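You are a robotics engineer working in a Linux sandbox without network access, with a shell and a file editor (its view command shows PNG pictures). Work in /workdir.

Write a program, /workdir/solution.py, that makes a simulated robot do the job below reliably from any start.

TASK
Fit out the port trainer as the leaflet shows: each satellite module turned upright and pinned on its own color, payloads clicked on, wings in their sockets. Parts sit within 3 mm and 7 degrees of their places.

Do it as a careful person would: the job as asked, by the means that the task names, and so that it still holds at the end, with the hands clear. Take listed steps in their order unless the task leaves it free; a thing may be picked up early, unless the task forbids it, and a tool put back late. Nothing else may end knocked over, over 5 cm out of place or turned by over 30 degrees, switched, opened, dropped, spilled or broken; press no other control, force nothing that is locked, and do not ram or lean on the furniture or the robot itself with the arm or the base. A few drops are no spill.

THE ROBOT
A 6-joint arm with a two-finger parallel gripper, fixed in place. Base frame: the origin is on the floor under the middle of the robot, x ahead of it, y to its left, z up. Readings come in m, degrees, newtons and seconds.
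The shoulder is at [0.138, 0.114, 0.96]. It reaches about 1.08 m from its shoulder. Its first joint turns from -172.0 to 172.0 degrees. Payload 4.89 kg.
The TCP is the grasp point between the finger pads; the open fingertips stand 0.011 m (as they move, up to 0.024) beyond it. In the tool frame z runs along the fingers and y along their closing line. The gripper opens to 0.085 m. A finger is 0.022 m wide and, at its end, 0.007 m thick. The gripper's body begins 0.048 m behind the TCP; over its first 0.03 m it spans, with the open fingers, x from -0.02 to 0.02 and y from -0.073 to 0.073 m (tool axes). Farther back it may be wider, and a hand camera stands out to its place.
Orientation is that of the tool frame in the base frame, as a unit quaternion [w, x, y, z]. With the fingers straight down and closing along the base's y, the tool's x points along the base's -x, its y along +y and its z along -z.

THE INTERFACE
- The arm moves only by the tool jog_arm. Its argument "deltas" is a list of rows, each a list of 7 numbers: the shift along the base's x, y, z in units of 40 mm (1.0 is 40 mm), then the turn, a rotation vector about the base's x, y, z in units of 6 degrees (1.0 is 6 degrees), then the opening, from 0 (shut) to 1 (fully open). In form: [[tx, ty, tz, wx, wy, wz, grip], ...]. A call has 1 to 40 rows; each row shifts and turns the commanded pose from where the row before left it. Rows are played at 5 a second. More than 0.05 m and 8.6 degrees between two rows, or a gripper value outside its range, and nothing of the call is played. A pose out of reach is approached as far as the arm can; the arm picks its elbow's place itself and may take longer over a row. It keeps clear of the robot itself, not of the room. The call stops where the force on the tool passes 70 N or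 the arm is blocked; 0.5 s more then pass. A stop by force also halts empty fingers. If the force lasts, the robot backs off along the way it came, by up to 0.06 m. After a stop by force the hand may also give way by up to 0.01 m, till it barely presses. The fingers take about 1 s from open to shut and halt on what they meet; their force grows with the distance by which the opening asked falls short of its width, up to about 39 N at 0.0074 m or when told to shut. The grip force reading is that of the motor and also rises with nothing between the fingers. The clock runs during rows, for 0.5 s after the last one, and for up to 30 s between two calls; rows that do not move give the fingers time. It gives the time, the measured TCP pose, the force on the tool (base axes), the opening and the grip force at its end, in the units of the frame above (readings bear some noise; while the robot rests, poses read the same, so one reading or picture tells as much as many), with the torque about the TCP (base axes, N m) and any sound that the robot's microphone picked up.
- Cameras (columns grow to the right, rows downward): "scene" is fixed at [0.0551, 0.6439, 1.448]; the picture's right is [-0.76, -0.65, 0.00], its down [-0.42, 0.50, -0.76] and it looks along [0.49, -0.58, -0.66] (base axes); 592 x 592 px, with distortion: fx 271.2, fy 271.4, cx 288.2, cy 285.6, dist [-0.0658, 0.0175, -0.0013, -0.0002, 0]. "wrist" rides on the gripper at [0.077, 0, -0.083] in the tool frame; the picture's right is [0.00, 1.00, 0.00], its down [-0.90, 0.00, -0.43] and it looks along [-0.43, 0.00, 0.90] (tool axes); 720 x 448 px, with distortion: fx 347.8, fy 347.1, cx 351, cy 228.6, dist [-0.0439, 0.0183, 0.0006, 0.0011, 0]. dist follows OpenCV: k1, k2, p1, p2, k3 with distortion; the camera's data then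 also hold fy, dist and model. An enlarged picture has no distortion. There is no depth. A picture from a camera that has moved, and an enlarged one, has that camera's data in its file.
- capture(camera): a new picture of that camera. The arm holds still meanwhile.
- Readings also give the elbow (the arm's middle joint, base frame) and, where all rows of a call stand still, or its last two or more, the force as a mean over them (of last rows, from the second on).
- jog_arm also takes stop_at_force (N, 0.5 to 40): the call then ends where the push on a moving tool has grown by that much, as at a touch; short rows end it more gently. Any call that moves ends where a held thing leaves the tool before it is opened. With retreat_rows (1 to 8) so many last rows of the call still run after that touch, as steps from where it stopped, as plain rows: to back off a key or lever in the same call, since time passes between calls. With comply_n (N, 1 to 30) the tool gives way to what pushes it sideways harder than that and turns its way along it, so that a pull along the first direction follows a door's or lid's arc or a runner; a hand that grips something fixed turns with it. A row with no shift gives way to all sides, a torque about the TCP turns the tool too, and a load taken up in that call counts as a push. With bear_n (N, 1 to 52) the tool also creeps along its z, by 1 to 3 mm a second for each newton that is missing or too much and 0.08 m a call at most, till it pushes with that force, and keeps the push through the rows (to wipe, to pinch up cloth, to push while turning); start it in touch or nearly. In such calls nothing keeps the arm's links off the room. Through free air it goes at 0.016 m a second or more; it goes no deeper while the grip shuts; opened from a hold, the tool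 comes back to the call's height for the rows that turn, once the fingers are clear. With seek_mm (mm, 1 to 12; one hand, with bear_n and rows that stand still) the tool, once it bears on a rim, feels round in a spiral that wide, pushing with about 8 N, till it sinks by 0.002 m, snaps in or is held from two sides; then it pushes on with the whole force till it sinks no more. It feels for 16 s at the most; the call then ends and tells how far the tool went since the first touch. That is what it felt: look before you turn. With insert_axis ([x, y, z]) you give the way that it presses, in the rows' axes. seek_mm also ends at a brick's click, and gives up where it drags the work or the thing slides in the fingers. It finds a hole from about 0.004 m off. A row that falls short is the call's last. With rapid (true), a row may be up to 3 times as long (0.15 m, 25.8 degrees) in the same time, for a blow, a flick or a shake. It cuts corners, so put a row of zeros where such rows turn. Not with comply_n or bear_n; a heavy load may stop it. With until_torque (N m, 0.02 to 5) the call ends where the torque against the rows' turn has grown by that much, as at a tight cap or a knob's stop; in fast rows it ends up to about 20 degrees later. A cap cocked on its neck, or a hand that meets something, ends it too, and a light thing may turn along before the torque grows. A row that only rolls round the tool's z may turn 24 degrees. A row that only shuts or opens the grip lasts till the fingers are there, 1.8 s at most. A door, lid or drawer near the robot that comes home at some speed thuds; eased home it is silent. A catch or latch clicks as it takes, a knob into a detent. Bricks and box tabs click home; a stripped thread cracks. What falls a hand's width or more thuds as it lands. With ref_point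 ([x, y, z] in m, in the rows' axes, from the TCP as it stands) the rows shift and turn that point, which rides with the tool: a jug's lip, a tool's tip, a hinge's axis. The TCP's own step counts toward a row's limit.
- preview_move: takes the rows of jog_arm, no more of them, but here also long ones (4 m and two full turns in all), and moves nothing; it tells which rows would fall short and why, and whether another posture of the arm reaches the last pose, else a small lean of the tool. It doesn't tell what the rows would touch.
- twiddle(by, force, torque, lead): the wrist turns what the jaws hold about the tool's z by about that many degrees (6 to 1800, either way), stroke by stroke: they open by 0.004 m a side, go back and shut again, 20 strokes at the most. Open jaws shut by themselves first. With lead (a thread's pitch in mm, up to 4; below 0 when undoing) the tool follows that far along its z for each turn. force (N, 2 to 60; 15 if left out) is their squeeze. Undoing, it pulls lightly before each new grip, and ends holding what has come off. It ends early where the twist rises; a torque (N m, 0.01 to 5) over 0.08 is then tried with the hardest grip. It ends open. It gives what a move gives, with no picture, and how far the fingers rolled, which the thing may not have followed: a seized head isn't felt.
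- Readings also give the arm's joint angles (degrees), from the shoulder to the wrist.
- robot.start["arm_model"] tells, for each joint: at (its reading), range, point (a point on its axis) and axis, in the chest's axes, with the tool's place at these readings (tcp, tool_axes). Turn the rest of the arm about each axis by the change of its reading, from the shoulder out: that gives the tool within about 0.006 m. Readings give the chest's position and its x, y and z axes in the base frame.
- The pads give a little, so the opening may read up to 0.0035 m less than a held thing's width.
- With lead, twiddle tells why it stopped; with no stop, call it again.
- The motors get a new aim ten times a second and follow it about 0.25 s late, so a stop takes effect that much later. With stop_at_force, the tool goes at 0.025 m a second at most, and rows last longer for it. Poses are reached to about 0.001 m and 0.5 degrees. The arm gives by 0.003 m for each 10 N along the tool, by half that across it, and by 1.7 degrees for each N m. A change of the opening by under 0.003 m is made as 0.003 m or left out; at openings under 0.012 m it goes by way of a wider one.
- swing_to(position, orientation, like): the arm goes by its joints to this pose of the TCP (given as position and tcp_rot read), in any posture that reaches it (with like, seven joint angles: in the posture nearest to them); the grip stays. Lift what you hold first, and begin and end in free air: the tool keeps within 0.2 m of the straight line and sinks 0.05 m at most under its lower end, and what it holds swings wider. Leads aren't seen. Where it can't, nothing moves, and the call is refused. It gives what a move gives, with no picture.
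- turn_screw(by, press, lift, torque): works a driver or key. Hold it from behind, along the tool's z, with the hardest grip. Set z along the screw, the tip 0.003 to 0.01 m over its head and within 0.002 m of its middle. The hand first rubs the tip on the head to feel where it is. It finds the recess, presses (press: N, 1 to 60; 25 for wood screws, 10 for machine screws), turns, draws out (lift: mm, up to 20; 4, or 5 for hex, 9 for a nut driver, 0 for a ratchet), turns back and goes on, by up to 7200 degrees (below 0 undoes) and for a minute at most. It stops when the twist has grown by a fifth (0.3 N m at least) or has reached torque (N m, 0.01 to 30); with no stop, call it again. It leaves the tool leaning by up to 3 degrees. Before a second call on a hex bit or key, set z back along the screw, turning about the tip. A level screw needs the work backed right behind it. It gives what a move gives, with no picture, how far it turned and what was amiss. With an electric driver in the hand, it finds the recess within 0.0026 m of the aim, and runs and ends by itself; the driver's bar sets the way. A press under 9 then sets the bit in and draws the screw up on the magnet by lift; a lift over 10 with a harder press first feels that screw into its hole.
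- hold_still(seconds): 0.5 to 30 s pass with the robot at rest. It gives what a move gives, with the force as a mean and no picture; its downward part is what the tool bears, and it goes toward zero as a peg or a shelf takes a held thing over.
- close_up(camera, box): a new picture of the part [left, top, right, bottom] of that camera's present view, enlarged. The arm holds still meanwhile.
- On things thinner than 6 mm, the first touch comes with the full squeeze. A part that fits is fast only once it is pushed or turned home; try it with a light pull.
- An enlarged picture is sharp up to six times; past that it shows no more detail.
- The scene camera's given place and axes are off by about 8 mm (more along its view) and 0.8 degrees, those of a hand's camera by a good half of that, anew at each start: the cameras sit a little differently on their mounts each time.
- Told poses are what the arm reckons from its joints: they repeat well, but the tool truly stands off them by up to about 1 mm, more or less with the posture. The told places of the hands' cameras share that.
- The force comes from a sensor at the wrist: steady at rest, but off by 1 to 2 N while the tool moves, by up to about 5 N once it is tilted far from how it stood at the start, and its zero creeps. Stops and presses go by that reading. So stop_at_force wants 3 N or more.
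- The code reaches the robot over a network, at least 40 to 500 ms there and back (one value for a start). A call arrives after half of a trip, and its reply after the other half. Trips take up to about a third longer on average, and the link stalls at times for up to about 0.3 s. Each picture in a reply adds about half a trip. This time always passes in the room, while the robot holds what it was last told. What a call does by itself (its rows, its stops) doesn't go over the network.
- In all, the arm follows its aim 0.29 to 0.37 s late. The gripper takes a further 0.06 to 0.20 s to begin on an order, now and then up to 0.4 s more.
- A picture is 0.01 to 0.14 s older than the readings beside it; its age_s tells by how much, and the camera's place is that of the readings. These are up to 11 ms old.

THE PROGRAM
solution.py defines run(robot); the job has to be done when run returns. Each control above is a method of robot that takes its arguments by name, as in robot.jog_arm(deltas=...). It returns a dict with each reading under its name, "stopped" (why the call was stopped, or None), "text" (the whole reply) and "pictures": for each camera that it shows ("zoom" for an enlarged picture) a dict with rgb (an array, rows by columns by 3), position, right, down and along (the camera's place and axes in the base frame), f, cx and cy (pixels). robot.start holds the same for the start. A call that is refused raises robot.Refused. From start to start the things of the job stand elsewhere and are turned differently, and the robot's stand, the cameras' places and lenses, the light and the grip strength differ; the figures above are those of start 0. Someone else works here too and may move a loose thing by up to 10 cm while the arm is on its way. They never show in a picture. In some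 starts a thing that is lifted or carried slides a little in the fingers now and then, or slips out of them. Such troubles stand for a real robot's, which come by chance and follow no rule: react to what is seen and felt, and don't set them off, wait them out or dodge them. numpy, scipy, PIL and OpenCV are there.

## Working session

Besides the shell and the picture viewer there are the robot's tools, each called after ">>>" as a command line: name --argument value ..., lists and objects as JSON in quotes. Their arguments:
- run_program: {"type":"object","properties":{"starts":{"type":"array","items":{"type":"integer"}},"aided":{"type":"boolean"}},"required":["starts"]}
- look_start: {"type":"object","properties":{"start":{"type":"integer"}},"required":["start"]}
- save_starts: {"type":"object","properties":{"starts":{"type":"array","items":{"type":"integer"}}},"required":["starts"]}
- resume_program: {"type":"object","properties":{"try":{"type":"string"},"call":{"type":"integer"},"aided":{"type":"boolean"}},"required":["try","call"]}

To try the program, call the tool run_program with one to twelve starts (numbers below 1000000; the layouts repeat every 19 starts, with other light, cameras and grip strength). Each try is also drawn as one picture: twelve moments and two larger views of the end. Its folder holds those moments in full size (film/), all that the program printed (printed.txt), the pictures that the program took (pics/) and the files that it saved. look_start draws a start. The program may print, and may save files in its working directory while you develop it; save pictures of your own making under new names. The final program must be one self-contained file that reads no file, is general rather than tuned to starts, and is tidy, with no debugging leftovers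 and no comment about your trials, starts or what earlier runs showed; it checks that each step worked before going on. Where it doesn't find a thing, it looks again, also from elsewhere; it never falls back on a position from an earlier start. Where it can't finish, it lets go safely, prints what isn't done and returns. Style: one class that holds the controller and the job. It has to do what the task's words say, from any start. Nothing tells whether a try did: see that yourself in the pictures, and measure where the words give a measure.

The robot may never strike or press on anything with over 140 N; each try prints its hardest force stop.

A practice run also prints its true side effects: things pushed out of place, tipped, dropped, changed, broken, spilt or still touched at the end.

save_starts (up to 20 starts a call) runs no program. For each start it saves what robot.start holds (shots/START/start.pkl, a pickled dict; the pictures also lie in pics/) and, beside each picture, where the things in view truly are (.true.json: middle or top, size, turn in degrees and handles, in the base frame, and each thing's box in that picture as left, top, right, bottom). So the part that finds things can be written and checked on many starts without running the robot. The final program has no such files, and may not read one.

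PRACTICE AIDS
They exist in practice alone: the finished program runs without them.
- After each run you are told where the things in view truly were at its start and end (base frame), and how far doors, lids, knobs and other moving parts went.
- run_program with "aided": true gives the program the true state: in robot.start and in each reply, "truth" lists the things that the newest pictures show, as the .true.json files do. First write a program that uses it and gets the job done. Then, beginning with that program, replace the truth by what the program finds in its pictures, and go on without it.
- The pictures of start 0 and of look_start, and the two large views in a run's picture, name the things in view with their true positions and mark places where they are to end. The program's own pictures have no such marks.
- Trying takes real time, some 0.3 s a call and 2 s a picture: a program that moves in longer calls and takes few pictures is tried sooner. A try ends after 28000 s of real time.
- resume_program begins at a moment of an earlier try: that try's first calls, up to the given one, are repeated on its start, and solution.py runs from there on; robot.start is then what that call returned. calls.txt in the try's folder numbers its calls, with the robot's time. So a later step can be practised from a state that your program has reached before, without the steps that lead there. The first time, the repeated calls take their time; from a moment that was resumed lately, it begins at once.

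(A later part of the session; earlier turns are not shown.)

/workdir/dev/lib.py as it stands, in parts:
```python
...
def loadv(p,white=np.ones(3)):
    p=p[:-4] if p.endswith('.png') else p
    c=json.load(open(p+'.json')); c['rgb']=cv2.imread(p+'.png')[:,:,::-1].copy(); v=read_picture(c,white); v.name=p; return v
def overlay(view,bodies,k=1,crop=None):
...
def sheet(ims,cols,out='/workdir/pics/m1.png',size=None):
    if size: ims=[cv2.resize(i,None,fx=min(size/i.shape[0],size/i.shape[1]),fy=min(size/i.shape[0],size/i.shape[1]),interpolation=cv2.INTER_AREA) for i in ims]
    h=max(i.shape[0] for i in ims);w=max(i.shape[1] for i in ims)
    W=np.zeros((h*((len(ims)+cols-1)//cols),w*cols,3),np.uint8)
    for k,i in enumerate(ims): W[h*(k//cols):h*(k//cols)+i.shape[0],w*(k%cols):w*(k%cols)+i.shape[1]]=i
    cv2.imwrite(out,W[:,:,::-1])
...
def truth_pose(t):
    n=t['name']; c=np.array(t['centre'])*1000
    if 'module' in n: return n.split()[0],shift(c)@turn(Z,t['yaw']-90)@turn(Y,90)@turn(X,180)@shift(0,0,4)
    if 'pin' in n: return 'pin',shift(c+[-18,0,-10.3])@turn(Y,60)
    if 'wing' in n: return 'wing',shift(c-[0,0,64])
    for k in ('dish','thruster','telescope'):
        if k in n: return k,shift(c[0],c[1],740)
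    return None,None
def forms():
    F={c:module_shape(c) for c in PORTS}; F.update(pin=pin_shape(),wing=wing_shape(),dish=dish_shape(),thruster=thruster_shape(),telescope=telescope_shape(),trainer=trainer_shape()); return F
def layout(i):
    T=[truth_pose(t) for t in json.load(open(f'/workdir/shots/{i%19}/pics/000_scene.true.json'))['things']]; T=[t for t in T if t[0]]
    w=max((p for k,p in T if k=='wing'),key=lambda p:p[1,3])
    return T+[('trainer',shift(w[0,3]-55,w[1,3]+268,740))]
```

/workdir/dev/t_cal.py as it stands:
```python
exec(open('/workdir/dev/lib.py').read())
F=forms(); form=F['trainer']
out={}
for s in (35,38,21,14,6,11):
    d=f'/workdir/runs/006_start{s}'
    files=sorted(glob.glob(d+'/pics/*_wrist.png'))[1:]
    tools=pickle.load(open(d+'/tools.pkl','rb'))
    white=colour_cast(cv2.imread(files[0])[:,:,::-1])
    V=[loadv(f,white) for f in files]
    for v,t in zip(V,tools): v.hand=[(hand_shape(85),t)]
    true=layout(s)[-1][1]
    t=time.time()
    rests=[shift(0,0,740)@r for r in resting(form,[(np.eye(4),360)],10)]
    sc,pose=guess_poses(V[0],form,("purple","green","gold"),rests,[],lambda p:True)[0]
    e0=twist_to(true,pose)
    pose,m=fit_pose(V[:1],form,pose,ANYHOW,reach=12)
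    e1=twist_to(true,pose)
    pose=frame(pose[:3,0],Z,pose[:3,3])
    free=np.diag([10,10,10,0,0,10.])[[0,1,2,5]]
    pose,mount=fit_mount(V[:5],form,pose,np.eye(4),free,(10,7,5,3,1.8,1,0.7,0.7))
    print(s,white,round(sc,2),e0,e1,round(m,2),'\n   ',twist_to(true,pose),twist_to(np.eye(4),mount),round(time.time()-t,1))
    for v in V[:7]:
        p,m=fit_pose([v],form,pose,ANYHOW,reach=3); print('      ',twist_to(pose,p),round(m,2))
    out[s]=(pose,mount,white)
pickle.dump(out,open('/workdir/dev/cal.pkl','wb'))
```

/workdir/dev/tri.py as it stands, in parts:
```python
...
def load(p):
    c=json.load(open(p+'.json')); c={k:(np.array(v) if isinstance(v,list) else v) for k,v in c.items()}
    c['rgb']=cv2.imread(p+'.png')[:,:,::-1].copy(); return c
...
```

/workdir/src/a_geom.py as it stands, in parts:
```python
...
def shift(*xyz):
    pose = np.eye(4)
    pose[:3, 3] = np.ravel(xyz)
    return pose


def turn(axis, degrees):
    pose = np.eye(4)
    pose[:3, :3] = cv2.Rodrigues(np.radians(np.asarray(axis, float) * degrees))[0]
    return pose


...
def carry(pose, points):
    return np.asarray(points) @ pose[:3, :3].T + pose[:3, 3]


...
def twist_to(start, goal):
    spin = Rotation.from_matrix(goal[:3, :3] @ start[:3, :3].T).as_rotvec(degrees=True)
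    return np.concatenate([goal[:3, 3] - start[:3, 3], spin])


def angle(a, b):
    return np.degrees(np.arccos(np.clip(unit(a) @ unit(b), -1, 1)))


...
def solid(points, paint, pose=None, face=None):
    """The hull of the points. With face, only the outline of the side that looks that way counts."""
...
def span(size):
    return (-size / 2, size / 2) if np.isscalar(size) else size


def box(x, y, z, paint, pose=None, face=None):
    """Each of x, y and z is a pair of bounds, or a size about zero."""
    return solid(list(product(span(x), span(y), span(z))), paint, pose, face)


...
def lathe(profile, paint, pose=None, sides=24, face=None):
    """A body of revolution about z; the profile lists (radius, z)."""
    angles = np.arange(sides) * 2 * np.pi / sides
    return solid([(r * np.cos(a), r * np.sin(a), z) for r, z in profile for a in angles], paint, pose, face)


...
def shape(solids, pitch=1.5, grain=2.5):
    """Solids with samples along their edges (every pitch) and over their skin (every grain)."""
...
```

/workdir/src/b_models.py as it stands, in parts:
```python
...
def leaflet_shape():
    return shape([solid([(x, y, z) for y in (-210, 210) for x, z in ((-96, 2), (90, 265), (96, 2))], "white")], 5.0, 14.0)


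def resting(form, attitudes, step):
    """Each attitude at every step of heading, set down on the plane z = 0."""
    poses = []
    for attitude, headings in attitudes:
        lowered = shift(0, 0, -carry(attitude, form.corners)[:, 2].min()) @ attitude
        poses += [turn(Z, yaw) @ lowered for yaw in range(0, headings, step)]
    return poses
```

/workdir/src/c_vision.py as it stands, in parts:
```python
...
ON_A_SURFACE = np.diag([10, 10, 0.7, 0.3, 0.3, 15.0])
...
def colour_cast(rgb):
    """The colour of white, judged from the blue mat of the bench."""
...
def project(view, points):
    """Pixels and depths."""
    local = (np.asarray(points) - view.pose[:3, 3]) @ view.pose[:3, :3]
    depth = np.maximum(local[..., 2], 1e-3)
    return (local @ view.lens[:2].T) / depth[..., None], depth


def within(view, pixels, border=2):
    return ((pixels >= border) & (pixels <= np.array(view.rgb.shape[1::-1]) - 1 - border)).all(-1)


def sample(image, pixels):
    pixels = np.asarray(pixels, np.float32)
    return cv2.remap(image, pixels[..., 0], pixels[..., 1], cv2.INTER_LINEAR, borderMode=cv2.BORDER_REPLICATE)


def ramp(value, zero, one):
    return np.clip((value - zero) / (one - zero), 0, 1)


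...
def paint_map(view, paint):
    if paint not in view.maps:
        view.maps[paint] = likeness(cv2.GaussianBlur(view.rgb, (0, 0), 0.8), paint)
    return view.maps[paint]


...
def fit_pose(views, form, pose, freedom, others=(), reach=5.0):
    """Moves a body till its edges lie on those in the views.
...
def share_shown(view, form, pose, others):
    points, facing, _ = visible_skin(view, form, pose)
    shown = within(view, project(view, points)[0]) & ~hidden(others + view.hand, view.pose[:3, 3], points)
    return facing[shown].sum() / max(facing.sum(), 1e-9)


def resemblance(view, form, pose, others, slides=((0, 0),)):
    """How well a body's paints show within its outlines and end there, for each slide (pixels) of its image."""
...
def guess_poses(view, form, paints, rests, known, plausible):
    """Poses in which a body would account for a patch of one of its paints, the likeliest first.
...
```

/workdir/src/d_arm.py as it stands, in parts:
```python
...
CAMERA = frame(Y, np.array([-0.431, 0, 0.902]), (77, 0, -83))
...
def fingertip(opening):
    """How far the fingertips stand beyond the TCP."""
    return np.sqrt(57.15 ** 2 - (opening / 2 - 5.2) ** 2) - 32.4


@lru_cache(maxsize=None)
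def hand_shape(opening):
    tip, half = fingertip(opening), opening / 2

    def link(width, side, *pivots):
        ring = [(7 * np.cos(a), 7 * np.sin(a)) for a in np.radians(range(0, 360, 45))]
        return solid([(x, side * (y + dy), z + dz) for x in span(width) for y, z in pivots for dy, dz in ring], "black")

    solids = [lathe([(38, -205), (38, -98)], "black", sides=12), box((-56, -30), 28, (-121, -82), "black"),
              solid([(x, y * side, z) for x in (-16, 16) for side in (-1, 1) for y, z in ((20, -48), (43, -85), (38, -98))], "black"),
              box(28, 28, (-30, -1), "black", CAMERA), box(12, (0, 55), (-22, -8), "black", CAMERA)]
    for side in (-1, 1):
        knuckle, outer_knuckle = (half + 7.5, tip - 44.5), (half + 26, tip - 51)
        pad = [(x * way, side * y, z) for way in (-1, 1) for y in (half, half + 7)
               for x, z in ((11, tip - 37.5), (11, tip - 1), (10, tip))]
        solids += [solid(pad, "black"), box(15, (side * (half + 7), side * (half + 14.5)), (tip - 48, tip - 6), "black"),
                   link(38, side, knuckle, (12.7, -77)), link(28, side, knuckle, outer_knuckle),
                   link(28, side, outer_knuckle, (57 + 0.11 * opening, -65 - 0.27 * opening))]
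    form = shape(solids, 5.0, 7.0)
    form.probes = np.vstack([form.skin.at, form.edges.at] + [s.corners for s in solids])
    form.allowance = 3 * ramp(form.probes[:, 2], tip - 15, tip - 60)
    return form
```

```bash
cd /workdir && export OMP_NUM_THREADS=1 OPENBLAS_NUM_THREADS=1 && python - <<'EOF'
import re
s=open('src/d_arm.py').read()
a=s.index('@lru_cache(maxsize=None)\ndef hand_shape')
s=s[:a]+'''@lru_cache(maxsize=None)
def hand_shape(opening):
    """The gripper with its camera; .fingers is the part that the camera can see."""
    tip, half = fingertip(opening), opening / 2

    def link(width, side, *pivots):
        ring = [(7 * np.cos(a), 7 * np.sin(a)) for a in np.radians(range(0, 360, 45))]
        return solid([(x, side * (y + dy), z + dz) for x in span(width) for y, z in pivots for dy, dz in ring], "black")

    body = [lathe([(38, -205), (38, -98)], "black", sides=12), box((-56, -30), 28, (-121, -82), "black"),
            solid([(x, y * side, z) for x in (-16, 16) for side in (-1, 1) for y, z in ((20, -48), (43, -85), (38, -98))], "black"),
            box(28, 28, (-30, -1), "black", CAMERA), box(12, (0, 55), (-22, -8), "black", CAMERA)]
    fingers = []
    for side in (-1, 1):
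        knuckle, outer_knuckle = (half + 7.5, tip - 44.5), (half + 26, tip - 51)
        pad = [(x * way, side * y, z) for way in (-1, 1) for y in (half, half + 7)
               for x, z in ((11, tip - 37.5), (11, tip - 1), (10, tip))]
        fingers += [solid(pad, "black"), box(15, (side * (half + 7), side * (half + 14.5)), (tip - 48, tip - 6), "black"),
                    link(38, side, knuckle, (12.7, -77)), link(28, side, knuckle, outer_knuckle),
                    link(28, side, outer_knuckle, (57 + 0.11 * opening, -65 - 0.27 * opening))]
    form = shape(body + fingers, 5.0, 7.0)
    form.fingers = Record(solids=fingers, middle=form.middle, radius=form.radius)
    form.probes = np.vstack([form.skin.at, form.edges.at] + [s.corners for s in form.solids])
    form.allowance = 3 * ramp(form.probes[:, 2], tip - 15, tip - 60)
    return form
'''
open('src/d_arm.py','w').write(s)
EOF
sed -i 's/hand_shape(85),t/hand_shape(85).fingers,t/; s/    for v in V\[:7\]:/    for v in V: v.pose=v.told@mount\n    for v in V[:7]:/' dev/t_cal.py; python dev/t_cal.py
```

```text
35 [0.91 0.94 1.  ] 0.82 [ 3.57 -1.28  0.    0.    0.    0.  ] [ 5.23 -0.84 -3.06 -0.41 -0.28  0.51] 0.9 
    [0.55 0.45 0.48 0.   0.   0.13] [-0.59 -0.58 -5.26  0.28  0.23  0.53] 4.4
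       [-0.07  0.11  0.2   0.03  0.01 -0.  ] 0.9
       [ 0.02 -0.19 -0.06 -0.01 -0.16  0.01] 0.87
       [-0.    0.33  0.14  0.07 -0.07  0.02] 0.96
       [ 0.22 -0.13 -0.05 -0.08 -0.18  0.01] 0.82
       [ 0.08 -0.15 -0.14  0.1  -0.11 -0.01] 0.84
       [ 1.51 -1.08 -0.84 -0.26 -0.28  0.16] 0.91
       [ 0.28  0.34  0.02  0.07 -0.08  0.  ] 0.97
38 [1.   0.96 0.99] 0.7 [-2.49 -1.03  0.    0.    0.    0.  ] [-2.47  0.96  2.85 -0.11 -0.18  0.25] 0.93 
    [ 1.07  1.22  0.61  0.    0.   -0.08] [0.2  3.55 3.94 0.18 0.   0.35] 4.0
       [ 0.14  0.03 -0.33  0.04 -0.    0.01] 0.93
       [ 0.03  0.   -0.09 -0.01  0.04  0.02] 0.93
       [-0.16 -0.06  0.09  0.05  0.02  0.01] 0.95
       [-0.03  0.01  0.16  0.03  0.   -0.04] 0.99
       [-0.05 -0.03  0.01 -0.05  0.05  0.  ] 0.95
       [ 0.38 -2.78  4.22 -2.57 -0.29  0.23] 0.97
       [-0.31 -0.92 -0.77 -0.02  0.01  0.05] 0.96
21 [0.83 0.88 1.  ] 0.83 [-4.33 -3.92  0.    0.    0.    0.  ] [-4.31 -3.55 -2.04 -0.46  0.77  0.19] 0.94 
    [-0.18  0.72  0.73  0.    0.    0.07] [ 3.22  0.43 -1.24 -0.61  0.08  0.25] 4.1
       [-0.04 -0.26  0.1  -0.27  0.16 -0.07] 0.94
       [ 0.    0.02  0.16 -0.03 -0.03  0.03] 0.77
       [-0.15 -0.15 -0.   -0.05  0.11 -0.03] 0.96
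       [-0.1  -0.29  0.04 -0.24  0.16  0.  ] 0.98
       [-0.06  0.23 -0.2  -0.05  0.03  0.01] 0.92
       [ 2.38 -3.95  2.17 -2.26 -0.52  0.42] 0.97
       [ 0.65 -0.95 -0.79 -0.2   0.01  0.03] 0.91
14 [0.83 0.89 1.  ] 0.82 [-2.09 -8.07 -0.    0.    0.    0.  ] [-0.07 -8.15 -5.49 -0.94 -0.09 -0.18] 0.89 
    [-1.41  0.04 -0.5   0.    0.    0.05] [ 2.31  1.5  -5.3   0.06  0.74  0.18] 4.1
       [ 0.   -0.14  0.17 -0.19 -0.03 -0.07] 0.89
       [-0.01 -0.24 -0.27  0.   -0.05  0.04] 0.81
       [-0.03  0.06  0.02 -0.   -0.01  0.01] 0.95
       [ 0.09 -0.38  0.21 -0.27 -0.   -0.03] 0.98
       [-0.04  0.06  0.11 -0.08 -0.01 -0.  ] 0.86
       [ 0.79 -1.75  7.33 -3.   -0.37  0.26] 0.92
       [ 0.4  -0.31 -0.71 -0.04 -0.03  0.05] 0.88
6 [0.85 0.89 1.  ] 0.81 [4.9  2.01 0.   0.   0.   0.  ] [ 6.75  2.82 -2.23 -0.17 -0.49  0.52] 0.92 
    [ 0.25  1.89 -1.03  0.    0.    0.17] [ 0.44 -1.55 -3.17  0.52 -0.22  0.34] 4.4
       [ 0.06 -0.13 -0.46 -0.22  0.03 -0.05] 0.92
       [-0.04 -0.45  0.01 -0.26  0.06  0.03] 0.83
       [-0.03  0.1  -0.1  -0.02  0.01 -0.  ] 0.96
       [ 0.01 -0.21  0.26 -0.11  0.15  0.01] 0.98
       [ 0.04 -0.08 -0.   -0.12 -0.04 -0.02] 0.9
       [ 3.18 -4.64  0.64 -1.64 -0.45  0.49] 0.89
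       [ 0.81 -0.83 -0.75 -0.14 -0.1  -0.  ] 0.92
11 [0.83 0.89 1.  ] 0.74 [-9.75 -0.21  0.    0.    0.    0.  ] [-8.73  1.42  0.27 -0.25 -0.01  0.12] 0.91 
    [-1.06  1.23  0.53  0.    0.    0.15] [-1.12  7.06  3.28  0.    0.11  0.05] 4.8
       [ 0.1  -0.08 -0.15 -0.13 -0.01 -0.03] 0.91
       [-0.03  0.04 -0.26  0.1   0.04  0.05] 0.86
       [ 0.1   0.07 -0.09  0.09  0.02  0.03] 0.93
       [-0.02 -0.53  0.69 -0.09 -0.   -0.02] 0.98
       [-0.04  0.03 -0.12  0.03  0.05 -0.03] 0.94
       [ 1.75 -0.66 -1.51 -0.01 -0.12  0.17] 0.79
       [-0.14  0.09 -0.65 -0.04  0.06 -0.01] 0.94
```

```bash
cd /workdir && export OMP_NUM_THREADS=1 OPENBLAS_NUM_THREADS=1 && cat > dev/t_det.py <<'EOF'
exec(open('/workdir/dev/lib.py').read())
F=forms(); cal=pickle.load(open('/workdir/dev/cal.pkl','rb'))
ATT={'module':[(turn(Y,90),360),(turn(X,90),360)],'pin':[(turn(Y,60),360),(turn(Y,95),360)],
'telescope':[(np.eye(4),1),(turn(Y,90),360),(turn(Y,180),1)],'thruster':[(np.eye(4),1),(turn(Y,83.2),360),(turn(Y,180),1)],
'dish':[(np.eye(4),1),(turn(Y,67.6),360),(turn(Y,152.4),360)],'wing':[(np.eye(4),180),(turn(Y,92.9),360)]}
PA={'pin':['red'],'telescope':['green','white'],'thruster':['gold','black'],'dish':['white'],'wing':['navy']}
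for s in map(int,sys.argv[1:]):
    d=f'/workdir/runs/006_start{s}'
    files=sorted(glob.glob(d+'/pics/*_wrist.png'))[1:]
    tools=pickle.load(open(d+'/tools.pkl','rb')); tp,mount,white=cal[s]
    V=[loadv(f,white) for f in files]
    for v,t in zip(V,tools): v.hand=[(hand_shape(85).fingers,t)]; v.pose=v.told@mount
    L=layout(s); known=[(F['trainer'],tp)]
    for vi in (5,7):
        v=V[vi]
        for k in ['wing','green','blue','gold','purple','telescope','thruster','dish','pin']:
            t=time.time(); form=F[k]
            rests=[shift(0,0,tp[2,3]+(6 if k=='wing' and r[2,2]>.9 else 0))@r for r in resting(form,ATT.get(k,ATT['module']),15)]
            G=guess_poses(v,form,PA.get(k,[k]),rests,known,lambda p:abs(p[1,3]-tp[1,3])<650 and -270<p[0,3]-tp[0,3]<400 and np.hypot(*(p-tp)[:2,3])>125)
            res=[]
            for sc,p in G:
                if len(res)>=(5 if k=='pin' else 3 if k=='wing' else 2): break
                if any(np.linalg.norm((p-q[0])[:3,3])<25 for q in res): continue
                p2,m=fit_pose([v],form,p,ON_A_SURFACE,known,5)
                r=resemblance(v,form,p2,known)[0]
                e=min((np.linalg.norm((p2-q)[:3,3]),angle(p2[:3,2],q[:3,2])) for kk,q in L if kk==k)
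                res.append((p,f'{"T" if e[0]<8 else "f"} {sc:.2f}/{r:.2f}/{m:.2f}'+(f' ({e[0]:.1f},{e[1]:.0f})' if e[0]<30 else '')))
            vis=sum(share_shown(v,form,q,known)>.7 for kk,q in L if kk==k)
            if vis or (res and G[0][0]>.35): print(s,vi,k,vis,' | '.join(r[1] for r in res),f'{time.time()-t:.1f}s')
EOF
(python dev/t_det.py 35 38 21 > /tmp/a.txt &  python dev/t_det.py 14 6 11 > /tmp/b.txt; wait); cat /tmp/a.txt /tmp/b.txt
```

```text
35 5 green 1 f 0.78/0.84/0.82 (9.0,180) 0.2s
35 5 blue 1 T 0.84/0.93/0.82 (7.4,180) 0.2s
35 5 gold 1 T 0.79/0.93/0.96 (7.5,180) | f 0.40/0.35/0.23 0.6s
35 5 purple 1 f 0.83/0.89/0.90 (8.6,180) 0.2s
35 5 telescope 0 f 0.82/0.72/0.86 | f 0.82/0.77/0.75 0.2s
35 5 thruster 0 f 0.55/0.44/0.59 | f 0.47/0.69/0.78 0.4s
35 5 dish 0 f 0.77/0.63/0.83 | f 0.43/0.56/0.70 0.6s
35 7 wing 2 T 0.40/0.44/0.70 (0.9,0) | T 0.39/0.44/0.60 (0.9,0) | f 0.28/0.27/0.20 0.4s
35 7 blue 0 f 0.37/0.65/0.65 | f 0.37/0.33/0.38 2.0s
35 7 purple 0 f 0.44/0.00/0.00 | f 0.18/0.15/0.48 0.2s
35 7 telescope 1 f 0.97/0.99/0.75 | f 0.82/0.67/0.37 0.4s
35 7 thruster 1 T 0.67/0.67/0.82 (1.4,0) | f 0.36/0.31/0.46 0.4s
35 7 dish 1 f 0.97/0.99/0.46 | T 0.93/0.97/0.99 (1.5,0) 0.7s
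35 7 pin 4 T 0.75/0.76/0.93 (0.9,0) | T 0.75/0.76/0.95 (0.7,0) | T 0.74/0.76/0.92 (0.8,0) | T 0.74/0.75/0.98 (1.1,0) 0.4s
38 5 green 1 f 0.84/0.88/0.87 (8.7,180) 0.3s
38 5 blue 1 T 0.77/0.94/0.90 (7.8,180) | f 0.00/0.00/0.00 0.6s
38 5 gold 1 f 0.74/0.85/0.81 (9.0,180) | f 0.40/0.57/0.22 0.6s
38 5 purple 1 T 0.77/0.84/0.78 (7.2,180) 0.2s
38 5 thruster 0 f 0.60/0.78/0.84 | f 0.53/0.50/0.42 0.7s
38 7 wing 2 T 0.35/0.45/0.52 (1.7,0) | T 0.28/0.35/0.57 (1.6,0) | f 0.26/0.26/0.20 0.5s
38 7 telescope 1 T 0.78/0.84/0.86 (1.4,0) | f 0.51/0.36/0.47 0.2s
38 7 thruster 1 T 0.82/0.82/0.64 (2.2,0) | f 0.62/0.51/0.38 0.8s
38 7 dish 1 T 0.91/0.91/0.93 (2.3,0) | f 0.73/0.73/0.74 0.5s
38 7 pin 4 T 0.79/0.79/0.92 (1.8,0) | T 0.79/0.78/0.86 (1.8,0) | T 0.78/0.78/0.88 (1.8,1) | T 0.78/0.77/0.90 (1.8,3) 0.5s
21 5 green 1 T 0.78/0.87/0.85 (8.0,180) 0.2s
21 5 blue 1 f 0.85/0.91/0.84 (8.5,180) | f 0.00/0.00/0.00 0.3s
21 5 gold 1 f 0.85/0.86/0.89 (8.6,180) | f 0.39/0.32/0.18 0.5s
21 5 purple 1 T 0.83/0.84/0.90 (7.6,180) 0.3s
21 5 thruster 0 f 0.51/0.47/0.19 | f 0.47/0.48/0.18 0.6s
21 5 dish 0 f 0.55/0.49/0.33 | f 0.34/0.27/0.22 0.6s
21 7 wing 2 T 0.37/0.39/0.67 (0.7,0) | T 0.35/0.43/0.61 (0.8,0) | f 0.28/0.28/0.24 (28.4,93) 0.6s
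21 7 blue 0 f 0.38/0.36/0.28 | f 0.37/0.32/0.16 2.0s
21 7 telescope 1 T 0.78/0.79/0.79 (1.1,0) | f 0.50/0.50/0.29 0.3s
21 7 thruster 1 T 0.78/0.78/0.88 (1.1,0) | f 0.66/0.76/0.71 (22.3,83) 0.6s
21 7 dish 1 T 0.80/0.86/0.75 (1.3,0) | f 0.75/0.63/0.61 0.7s
21 7 pin 4 T 0.75/0.76/0.78 (0.7,0) | T 0.75/0.76/0.82 (0.8,0) | T 0.75/0.74/0.90 (0.8,3) | T 0.73/0.73/0.77 (0.8,7) 0.7s
14 5 green 1 T 0.82/0.83/0.83 (6.3,180) 0.2s
14 5 blue 1 f 0.87/0.91/0.78 (9.5,179) | f 0.30/0.19/0.15 0.6s
14 5 gold 1 f 0.52/0.63/0.69 (8.6,180) | f 0.40/0.48/0.25 1.0s
14 5 purple 1 T 0.81/0.81/0.81 (6.4,180) | f 0.35/0.33/0.09 0.2s
14 5 thruster 0 f 0.42/0.41/0.18 | f 0.41/0.39/0.29 0.7s
14 7 wing 2 T 0.36/0.44/0.57 (1.3,0) | T 0.33/0.35/0.63 (1.4,0) | f 0.26/0.25/0.16 0.5s
14 7 blue 0 f 0.65/0.00/0.00 | f 0.50/0.35/0.58 2.3s
14 7 telescope 0 T 0.75/0.74/0.77 (1.2,0) | f 0.49/0.61/0.49 0.4s
14 7 thruster 1 T 0.78/0.77/0.98 (1.3,0) | f 0.47/0.56/0.41 (22.7,83) 0.9s
14 7 dish 1 T 0.90/0.90/0.92 (0.5,0) | f 0.74/0.62/0.59 0.8s
14 7 pin 4 T 0.78/0.79/0.75 (1.3,1) | T 0.78/0.78/0.83 (1.3,0) | T 0.78/0.78/0.87 (1.3,1) | T 0.76/0.74/0.90 (1.2,2) | f 0.27/0.25/0.48 0.5s
6 5 green 1 f 0.85/0.88/0.76 (9.0,180) 0.2s
6 5 blue 1 f 0.92/0.94/0.83 (8.6,180) 0.2s
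6 5 gold 1 f 0.82/0.86/0.78 (9.7,179) | f 0.39/0.41/0.21 0.7s
6 5 purple 1 f 0.80/0.80/0.88 (8.6,180) 0.2s
6 5 telescope 0 f 0.65/0.61/0.43 | f 0.44/0.61/0.43 0.2s
6 5 thruster 0 f 0.53/0.50/0.20 | f 0.53/0.57/0.48 0.9s
6 5 dish 0 f 0.62/0.63/0.15 | f 0.48/0.58/0.22 0.6s
6 7 wing 2 T 0.35/0.37/0.62 (2.6,0) | T 0.35/0.44/0.65 (3.1,0) | f 0.28/0.27/0.19 (28.0,93) 0.5s
6 7 blue 0 f 0.36/0.27/0.26 | f 0.35/0.36/0.14 2.0s
6 7 gold 0 f 0.48/0.47/0.27 | f 0.29/0.25/0.27 0.7s
6 7 purple 0 f 0.57/0.74/0.88 (8.3,180) | f 0.44/0.44/0.65 0.2s
6 7 telescope 1 T 0.68/0.68/0.77 (1.7,0) | f 0.36/0.38/0.38 0.4s
6 7 thruster 1 T 0.87/0.87/0.98 (2.9,0) | f 0.68/0.59/0.59 1.0s
6 7 dish 1 T 0.89/0.90/0.95 (3.1,0) | f 0.77/0.66/0.60 0.7s
6 7 pin 4 T 0.80/0.79/0.89 (2.1,0) | T 0.80/0.79/0.87 (2.4,2) | T 0.77/0.78/0.94 (1.8,3) | T 0.77/0.76/0.81 (2.0,0) | f 0.00/0.00/0.00 0.5s
11 5 green 1 T 0.84/0.91/0.90 (6.7,180) 0.3s
11 5 blue 1 f 0.89/0.97/0.86 (8.3,179) 0.2s
11 5 gold 1 f 0.81/0.89/0.84 (8.7,180) | f 0.39/0.39/0.22 0.6s
11 5 purple 1 f 0.76/0.86/0.83 (8.3,180) 0.2s
11 5 thruster 0 f 0.56/0.51/0.27 | f 0.47/0.46/0.27 0.5s
11 5 dish 0 f 0.42/0.39/0.29 | f 0.32/0.03/0.00 0.7s
11 7 wing 2 T 0.42/0.46/0.63 (1.4,0) | T 0.40/0.50/0.72 (1.9,0) | f 0.29/0.28/0.18 0.5s
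11 7 blue 0 f 0.39/0.39/0.26 | f 0.37/0.33/0.28 2.5s
11 7 telescope 1 T 0.91/0.90/0.85 (2.1,0) | f 0.64/0.56/0.12 0.2s
11 7 thruster 1 T 0.82/0.81/0.67 (1.6,0) | f 0.38/0.47/0.35 (26.8,83) 0.5s
11 7 dish 1 f 0.77/0.54/0.31 | f 0.69/0.53/0.29 0.4s
11 7 pin 4 T 0.76/0.77/0.90 (1.6,1) | T 0.75/0.75/0.93 (1.3,1) | T 0.74/0.76/0.90 (1.4,1) | T 0.74/0.74/0.91 (1.0,1) 0.4s
```

```bash
cd /workdir && export OMP_NUM_THREADS=1 OPENBLAS_NUM_THREADS=1 && sed -i "s/@turn(Y,90)@turn(X,180)@shift(0,0,4)/@turn(Y,90)@shift(0,0,4)/" dev/lib.py && cat >> dev/lib.py <<'EOF'
def survey_data(s):
    cal=pickle.load(open('/workdir/dev/cal.pkl','rb')); d=f'/workdir/runs/006_start{s}'
    files=sorted(glob.glob(d+'/pics/*_wrist.png'))[1:]
    tools=pickle.load(open(d+'/tools.pkl','rb')); tp,mount,white=cal[s]
    V=[loadv(f,white) for f in files]
    for v,t in zip(V,tools): v.hand=[(hand_shape(85).fingers,t)]; v.pose=v.told@mount
    return V,tp
EOF
cat > dev/t_w.py <<'EOF'
exec(open('/workdir/dev/lib.py').read())
F=forms(); ims=[]
for s in (35,38,21):
    V,tp=survey_data(s); v=V[7]
    B=[(F[k],fit_pose([v],F[k],p,ON_A_SURFACE)[0]) for k,p in layout(s) if k=='wing']
    px=project(v,np.vstack([carry(p,f.corners) for f,p in B]))[0]; lo=(px.min(0)-15).astype(int); hi=(px.max(0)+15).astype(int)
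    sl=np.s_[lo[1]*3:hi[1]*3,lo[0]*3:hi[0]*3]
    ims.append(overlay(v,B,3)[sl])
    m=np.dstack([paint_map(v,p) for p in('gold','steel','navy')])
    ims.append(cv2.resize((m*255).astype(np.uint8),None,fx=3,fy=3)[sl])
    ims.append(overlay(v,[],3)[sl])
sheet(ims,3)
EOF
python dev/t_w.py
```

```text
(no output)
```

View /workdir/pics/m1.png

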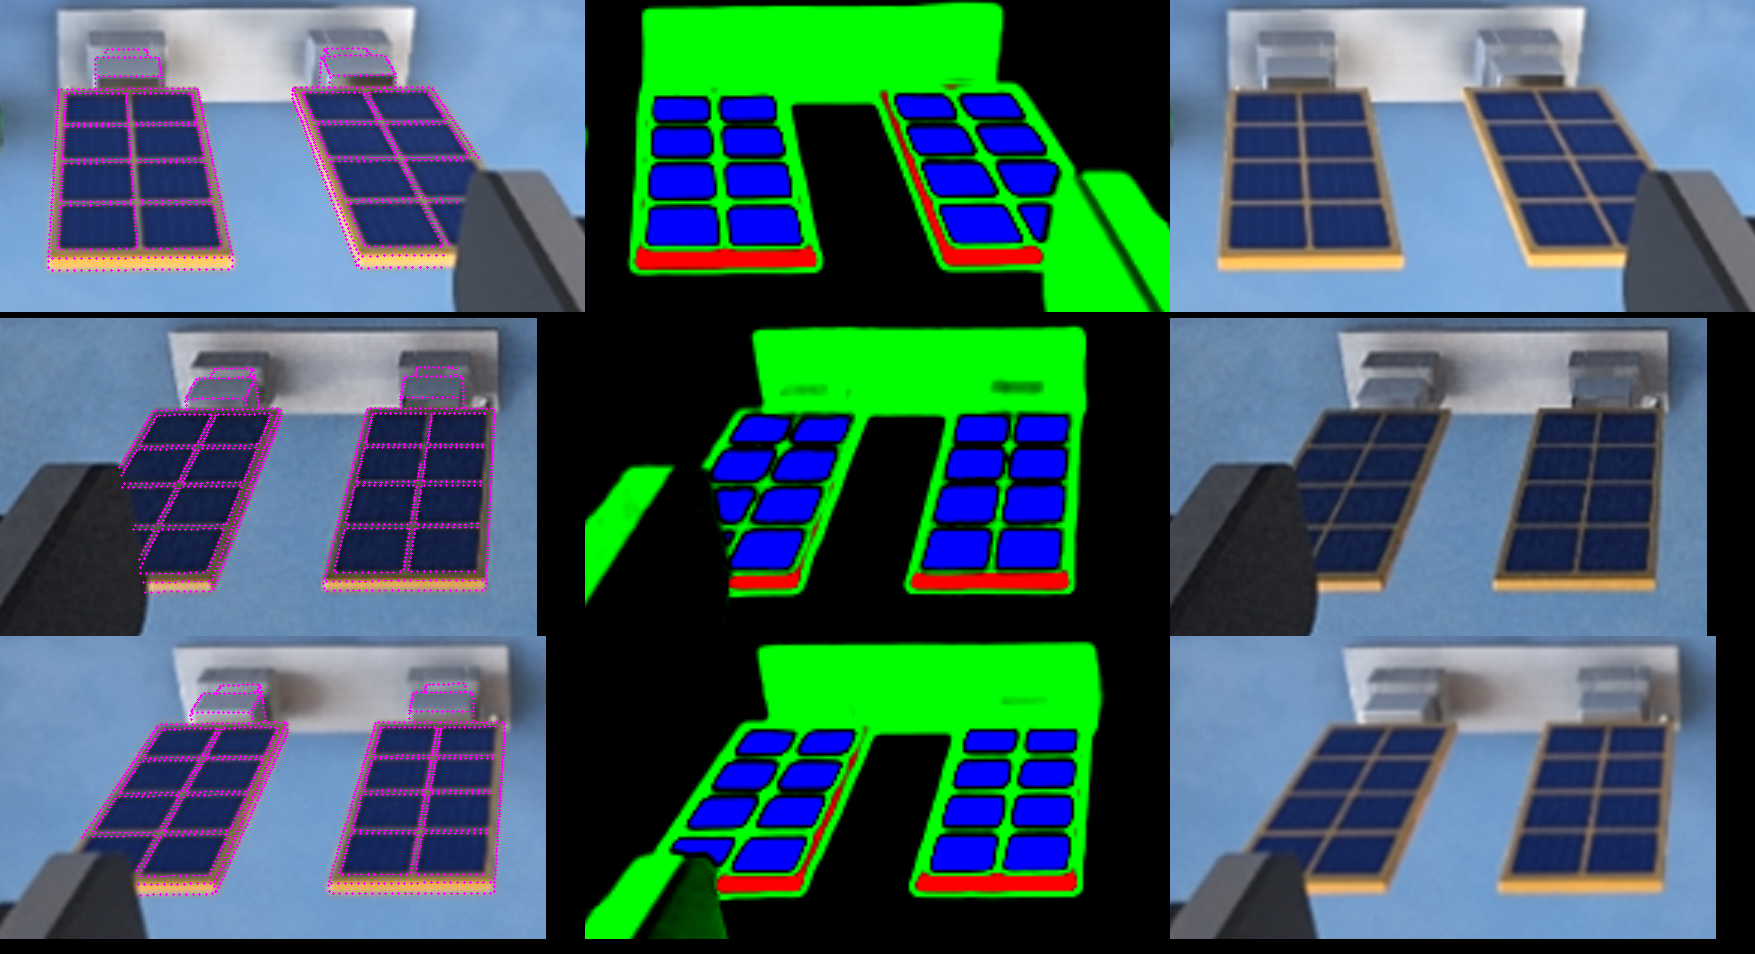

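```bash
cd /workdir && export OMP_NUM_THREADS=1 OPENBLAS_NUM_THREADS=1 && cat > dev/t_l.py <<'EOF'
exec(open('/workdir/dev/lib.py').read())
F=forms(); ims=[]; form=leaflet_shape()
for s in (35,38,21,14,6,11):
    V,tp=survey_data(s); known=[(F['trainer'],tp)]
    p=f'/workdir/runs/006_start{s}/pics/000_scene.png'
    sv=loadv(p,colour_cast(cv2.imread(p)[:,:,::-1]))
    rests=[shift(0,0,tp[2,3])@turn(Z,a) for a in range(-50,51,5)]
    t=time.time()
    for v in (sv,V[0],V[2]):
        G=guess_poses(v,form,['white'],rests,known,lambda p:150<p[0,3]-tp[0,3]<500 and abs(p[1,3]-tp[1,3])<500)
        print(s,[(round(g[0],2),twist_to(tp,g[1])[[0,1,5]]) for g in G[:1]],end=' ')
        if v is sv: g0=G
    if not g0: print(); continue
    p,m=fit_pose([sv],form,g0[0][1],ON_A_SURFACE*3,known,12)
    p2,m2=fit_pose(V,form,p,ON_A_SURFACE*3,known,12)
    print('\n    ',twist_to(tp,p),round(m,2),twist_to(tp,p2),round(m2,2),round(time.time()-t,1))
    ims+=[overlay(sv,[(form,p)],3,40),overlay(V[2],[(form,p2)],2,40)]
sheet(ims,4,size=460)
EOF
python dev/t_l.py
```

```text
35 [] 35 [] 35 [] 
38 [] 38 [] 38 [] 
21 [] 21 [(np.float64(0.58), array([204.98,  -4.51,  29.93]))] 21 [] 
14 [] 14 [(np.float64(0.58), array([191.09,   6.67,  49.95]))] 14 [] 
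6 [] 6 [(np.float64(0.58), array([183.44, -17.66,  44.83]))] 6 [] 
11 [] 11 [] 11 [] Traceback (most recent call last):
  File "/workdir/dev/t_l.py", line 18, in <module>
    sheet(ims,4,size=460)
    ~~~~~^^^^^^^^^^^^^^^^
  File "<string>", line 20, in sheet
ValueError: max() iterable argument is empty
```

View /workdir/pics/m1.png

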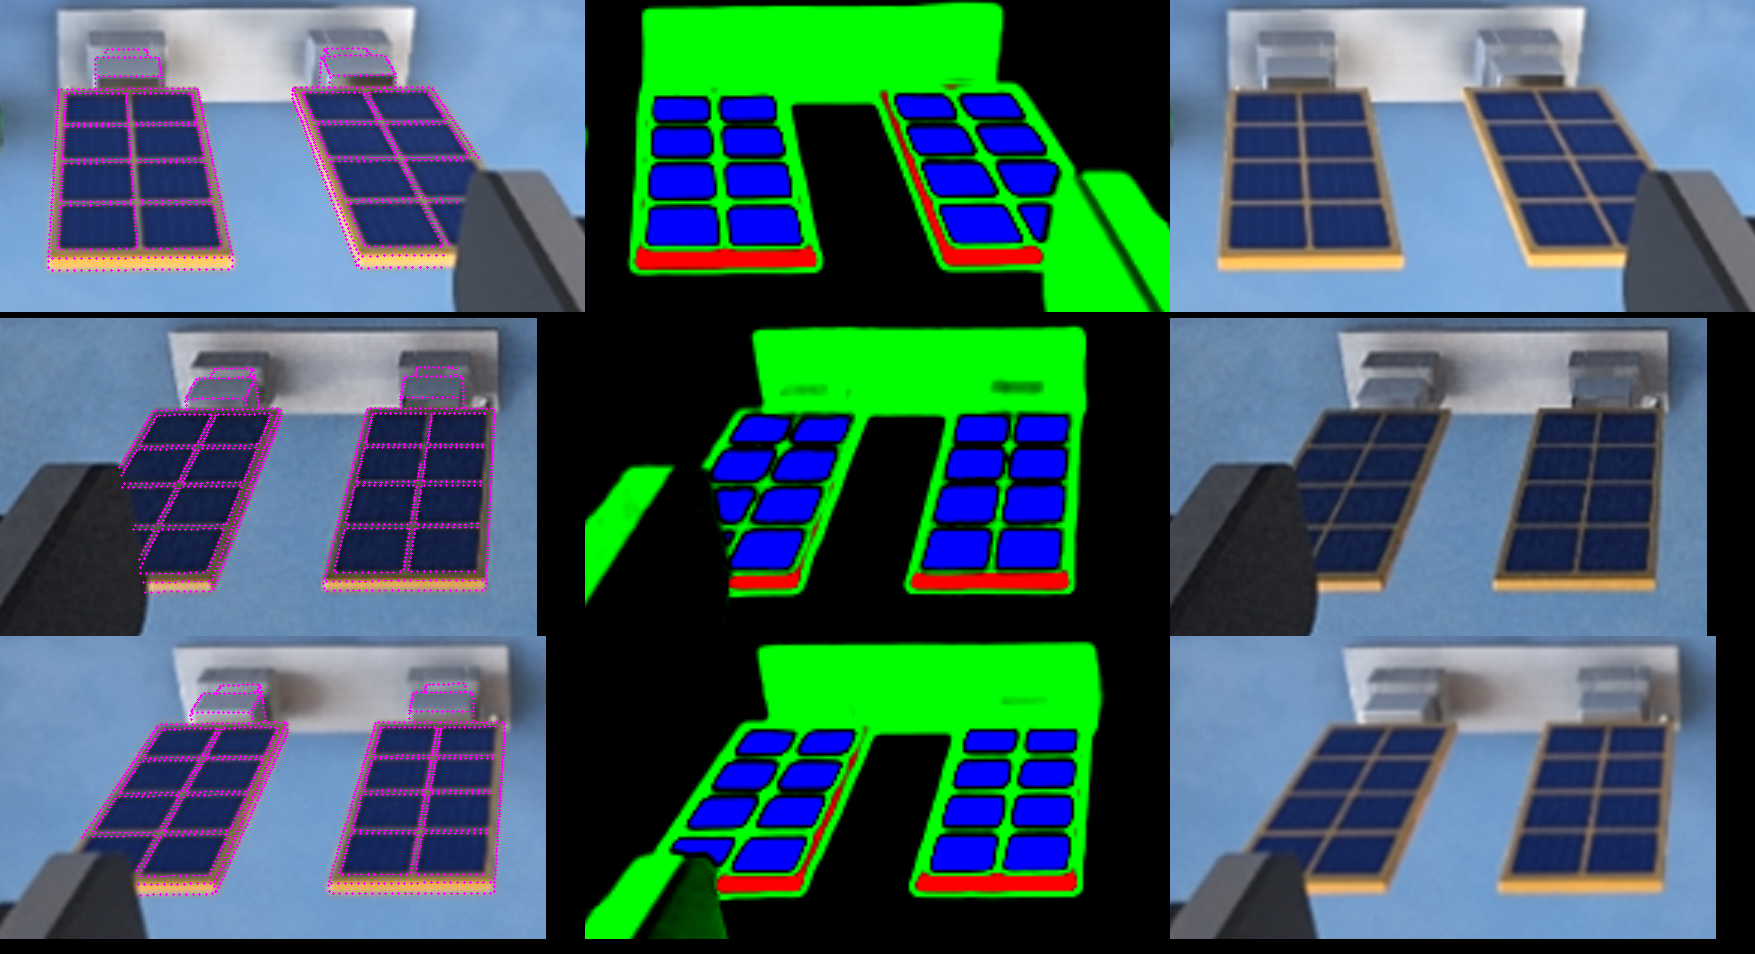

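```bash
cd /workdir && export OMP_NUM_THREADS=1 OPENBLAS_NUM_THREADS=1 && cat >> src/c_vision.py <<'EOF'


def guess_leaflet(views, trainer):
    """The pose of the leaflet behind the trainer, from its white lower edge on the mat, and how plain that edge is."""
    along = np.linspace(-200, 200, 16)
    paper = [(-90, y, 10) for y in along] + [(x, y, 1.4 * (x + 97)) for x in (-84, -76, -68) for y in (-203, 203)]
    mat = [(-104, y, 0) for y in along] + [(x, y, 0) for x in (-96, -90, -84) for y in (-226, 226)]
    places = carry(trainer, list(product(range(200, 450, 6), range(-400, 401, 12), [0])))
    guesses = []
    for yaw in range(-45, 46, 3):
        points = places[:, None] + carry(turn(Z, yaw), paper + mat)
        scores = 0
        for view in views:
            pixels = project(view, points)[0]
            whiteness = (sample(paint_map(view, "white") - paint_map(view, "blue"), pixels)) * within(view, pixels)
            scores = scores + np.minimum(whiteness[:, :len(paper)], -whiteness[:, len(paper):]).clip(0).mean(1) / len(views)
        guesses.append((scores.max(), shift(places[scores.argmax()]) @ turn(Z, yaw)))
    return max(guesses, key=lambda guess: guess[0])
EOF
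cat > dev/t_l.py <<'EOF'
exec(open('/workdir/dev/lib.py').read())
F=forms(); ims=[]; form=leaflet_shape()
for s in (35,38,21,14,6,11):
    V,tp=survey_data(s); known=[(F['trainer'],tp)]
    p=f'/workdir/runs/006_start{s}/pics/000_scene.png'
    sv=loadv(p,colour_cast(cv2.imread(p)[:,:,::-1]))
    t=time.time()
    sc,p=guess_leaflet([V[0],V[2]],tp)
    p2,m2=fit_pose(V,form,p,ON_A_SURFACE,known,8)
    print(s,round(sc,2),twist_to(tp,p),twist_to(tp,p2),round(m2,2),round(time.time()-t,1))
    ims+=[overlay(sv,[(form,p)],3,40),overlay(V[0],[(form,p)],2,40)]
sheet(ims,4,size=460)
EOF
python dev/t_l.py
```

```text
35 0.8 [313.74 116.7    0.     0.     0.     8.87] [318.41 118.6    1.68   0.1    0.49   8.36] 0.91 0.6
38 0.67 [302.14 103.6    0.     0.     0.    12.08] [299.96  99.13   1.47  -0.15   0.88  10.8 ] 0.88 0.6
21 0.55 [295.98  20.34   0.     0.     0.     2.93] [298.12  23.64  -0.83  -0.91   0.03   1.06] 0.89 0.6
14 0.62 [271.93  80.22   0.     0.     0.    11.95] [263.49  80.6    2.29  -0.09   0.75  12.25] 0.82 0.6
6 0.44 [265.87  44.79   0.     0.     0.    -0.17] [264.38  43.76   0.77  -0.07   0.66   0.12] 0.89 0.6
11 0.65 [326.26 -99.16   0.     0.     0.    -0.15] [ 331.82 -101.3     1.01   -0.13    0.68    1.89] 0.9 0.6
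```

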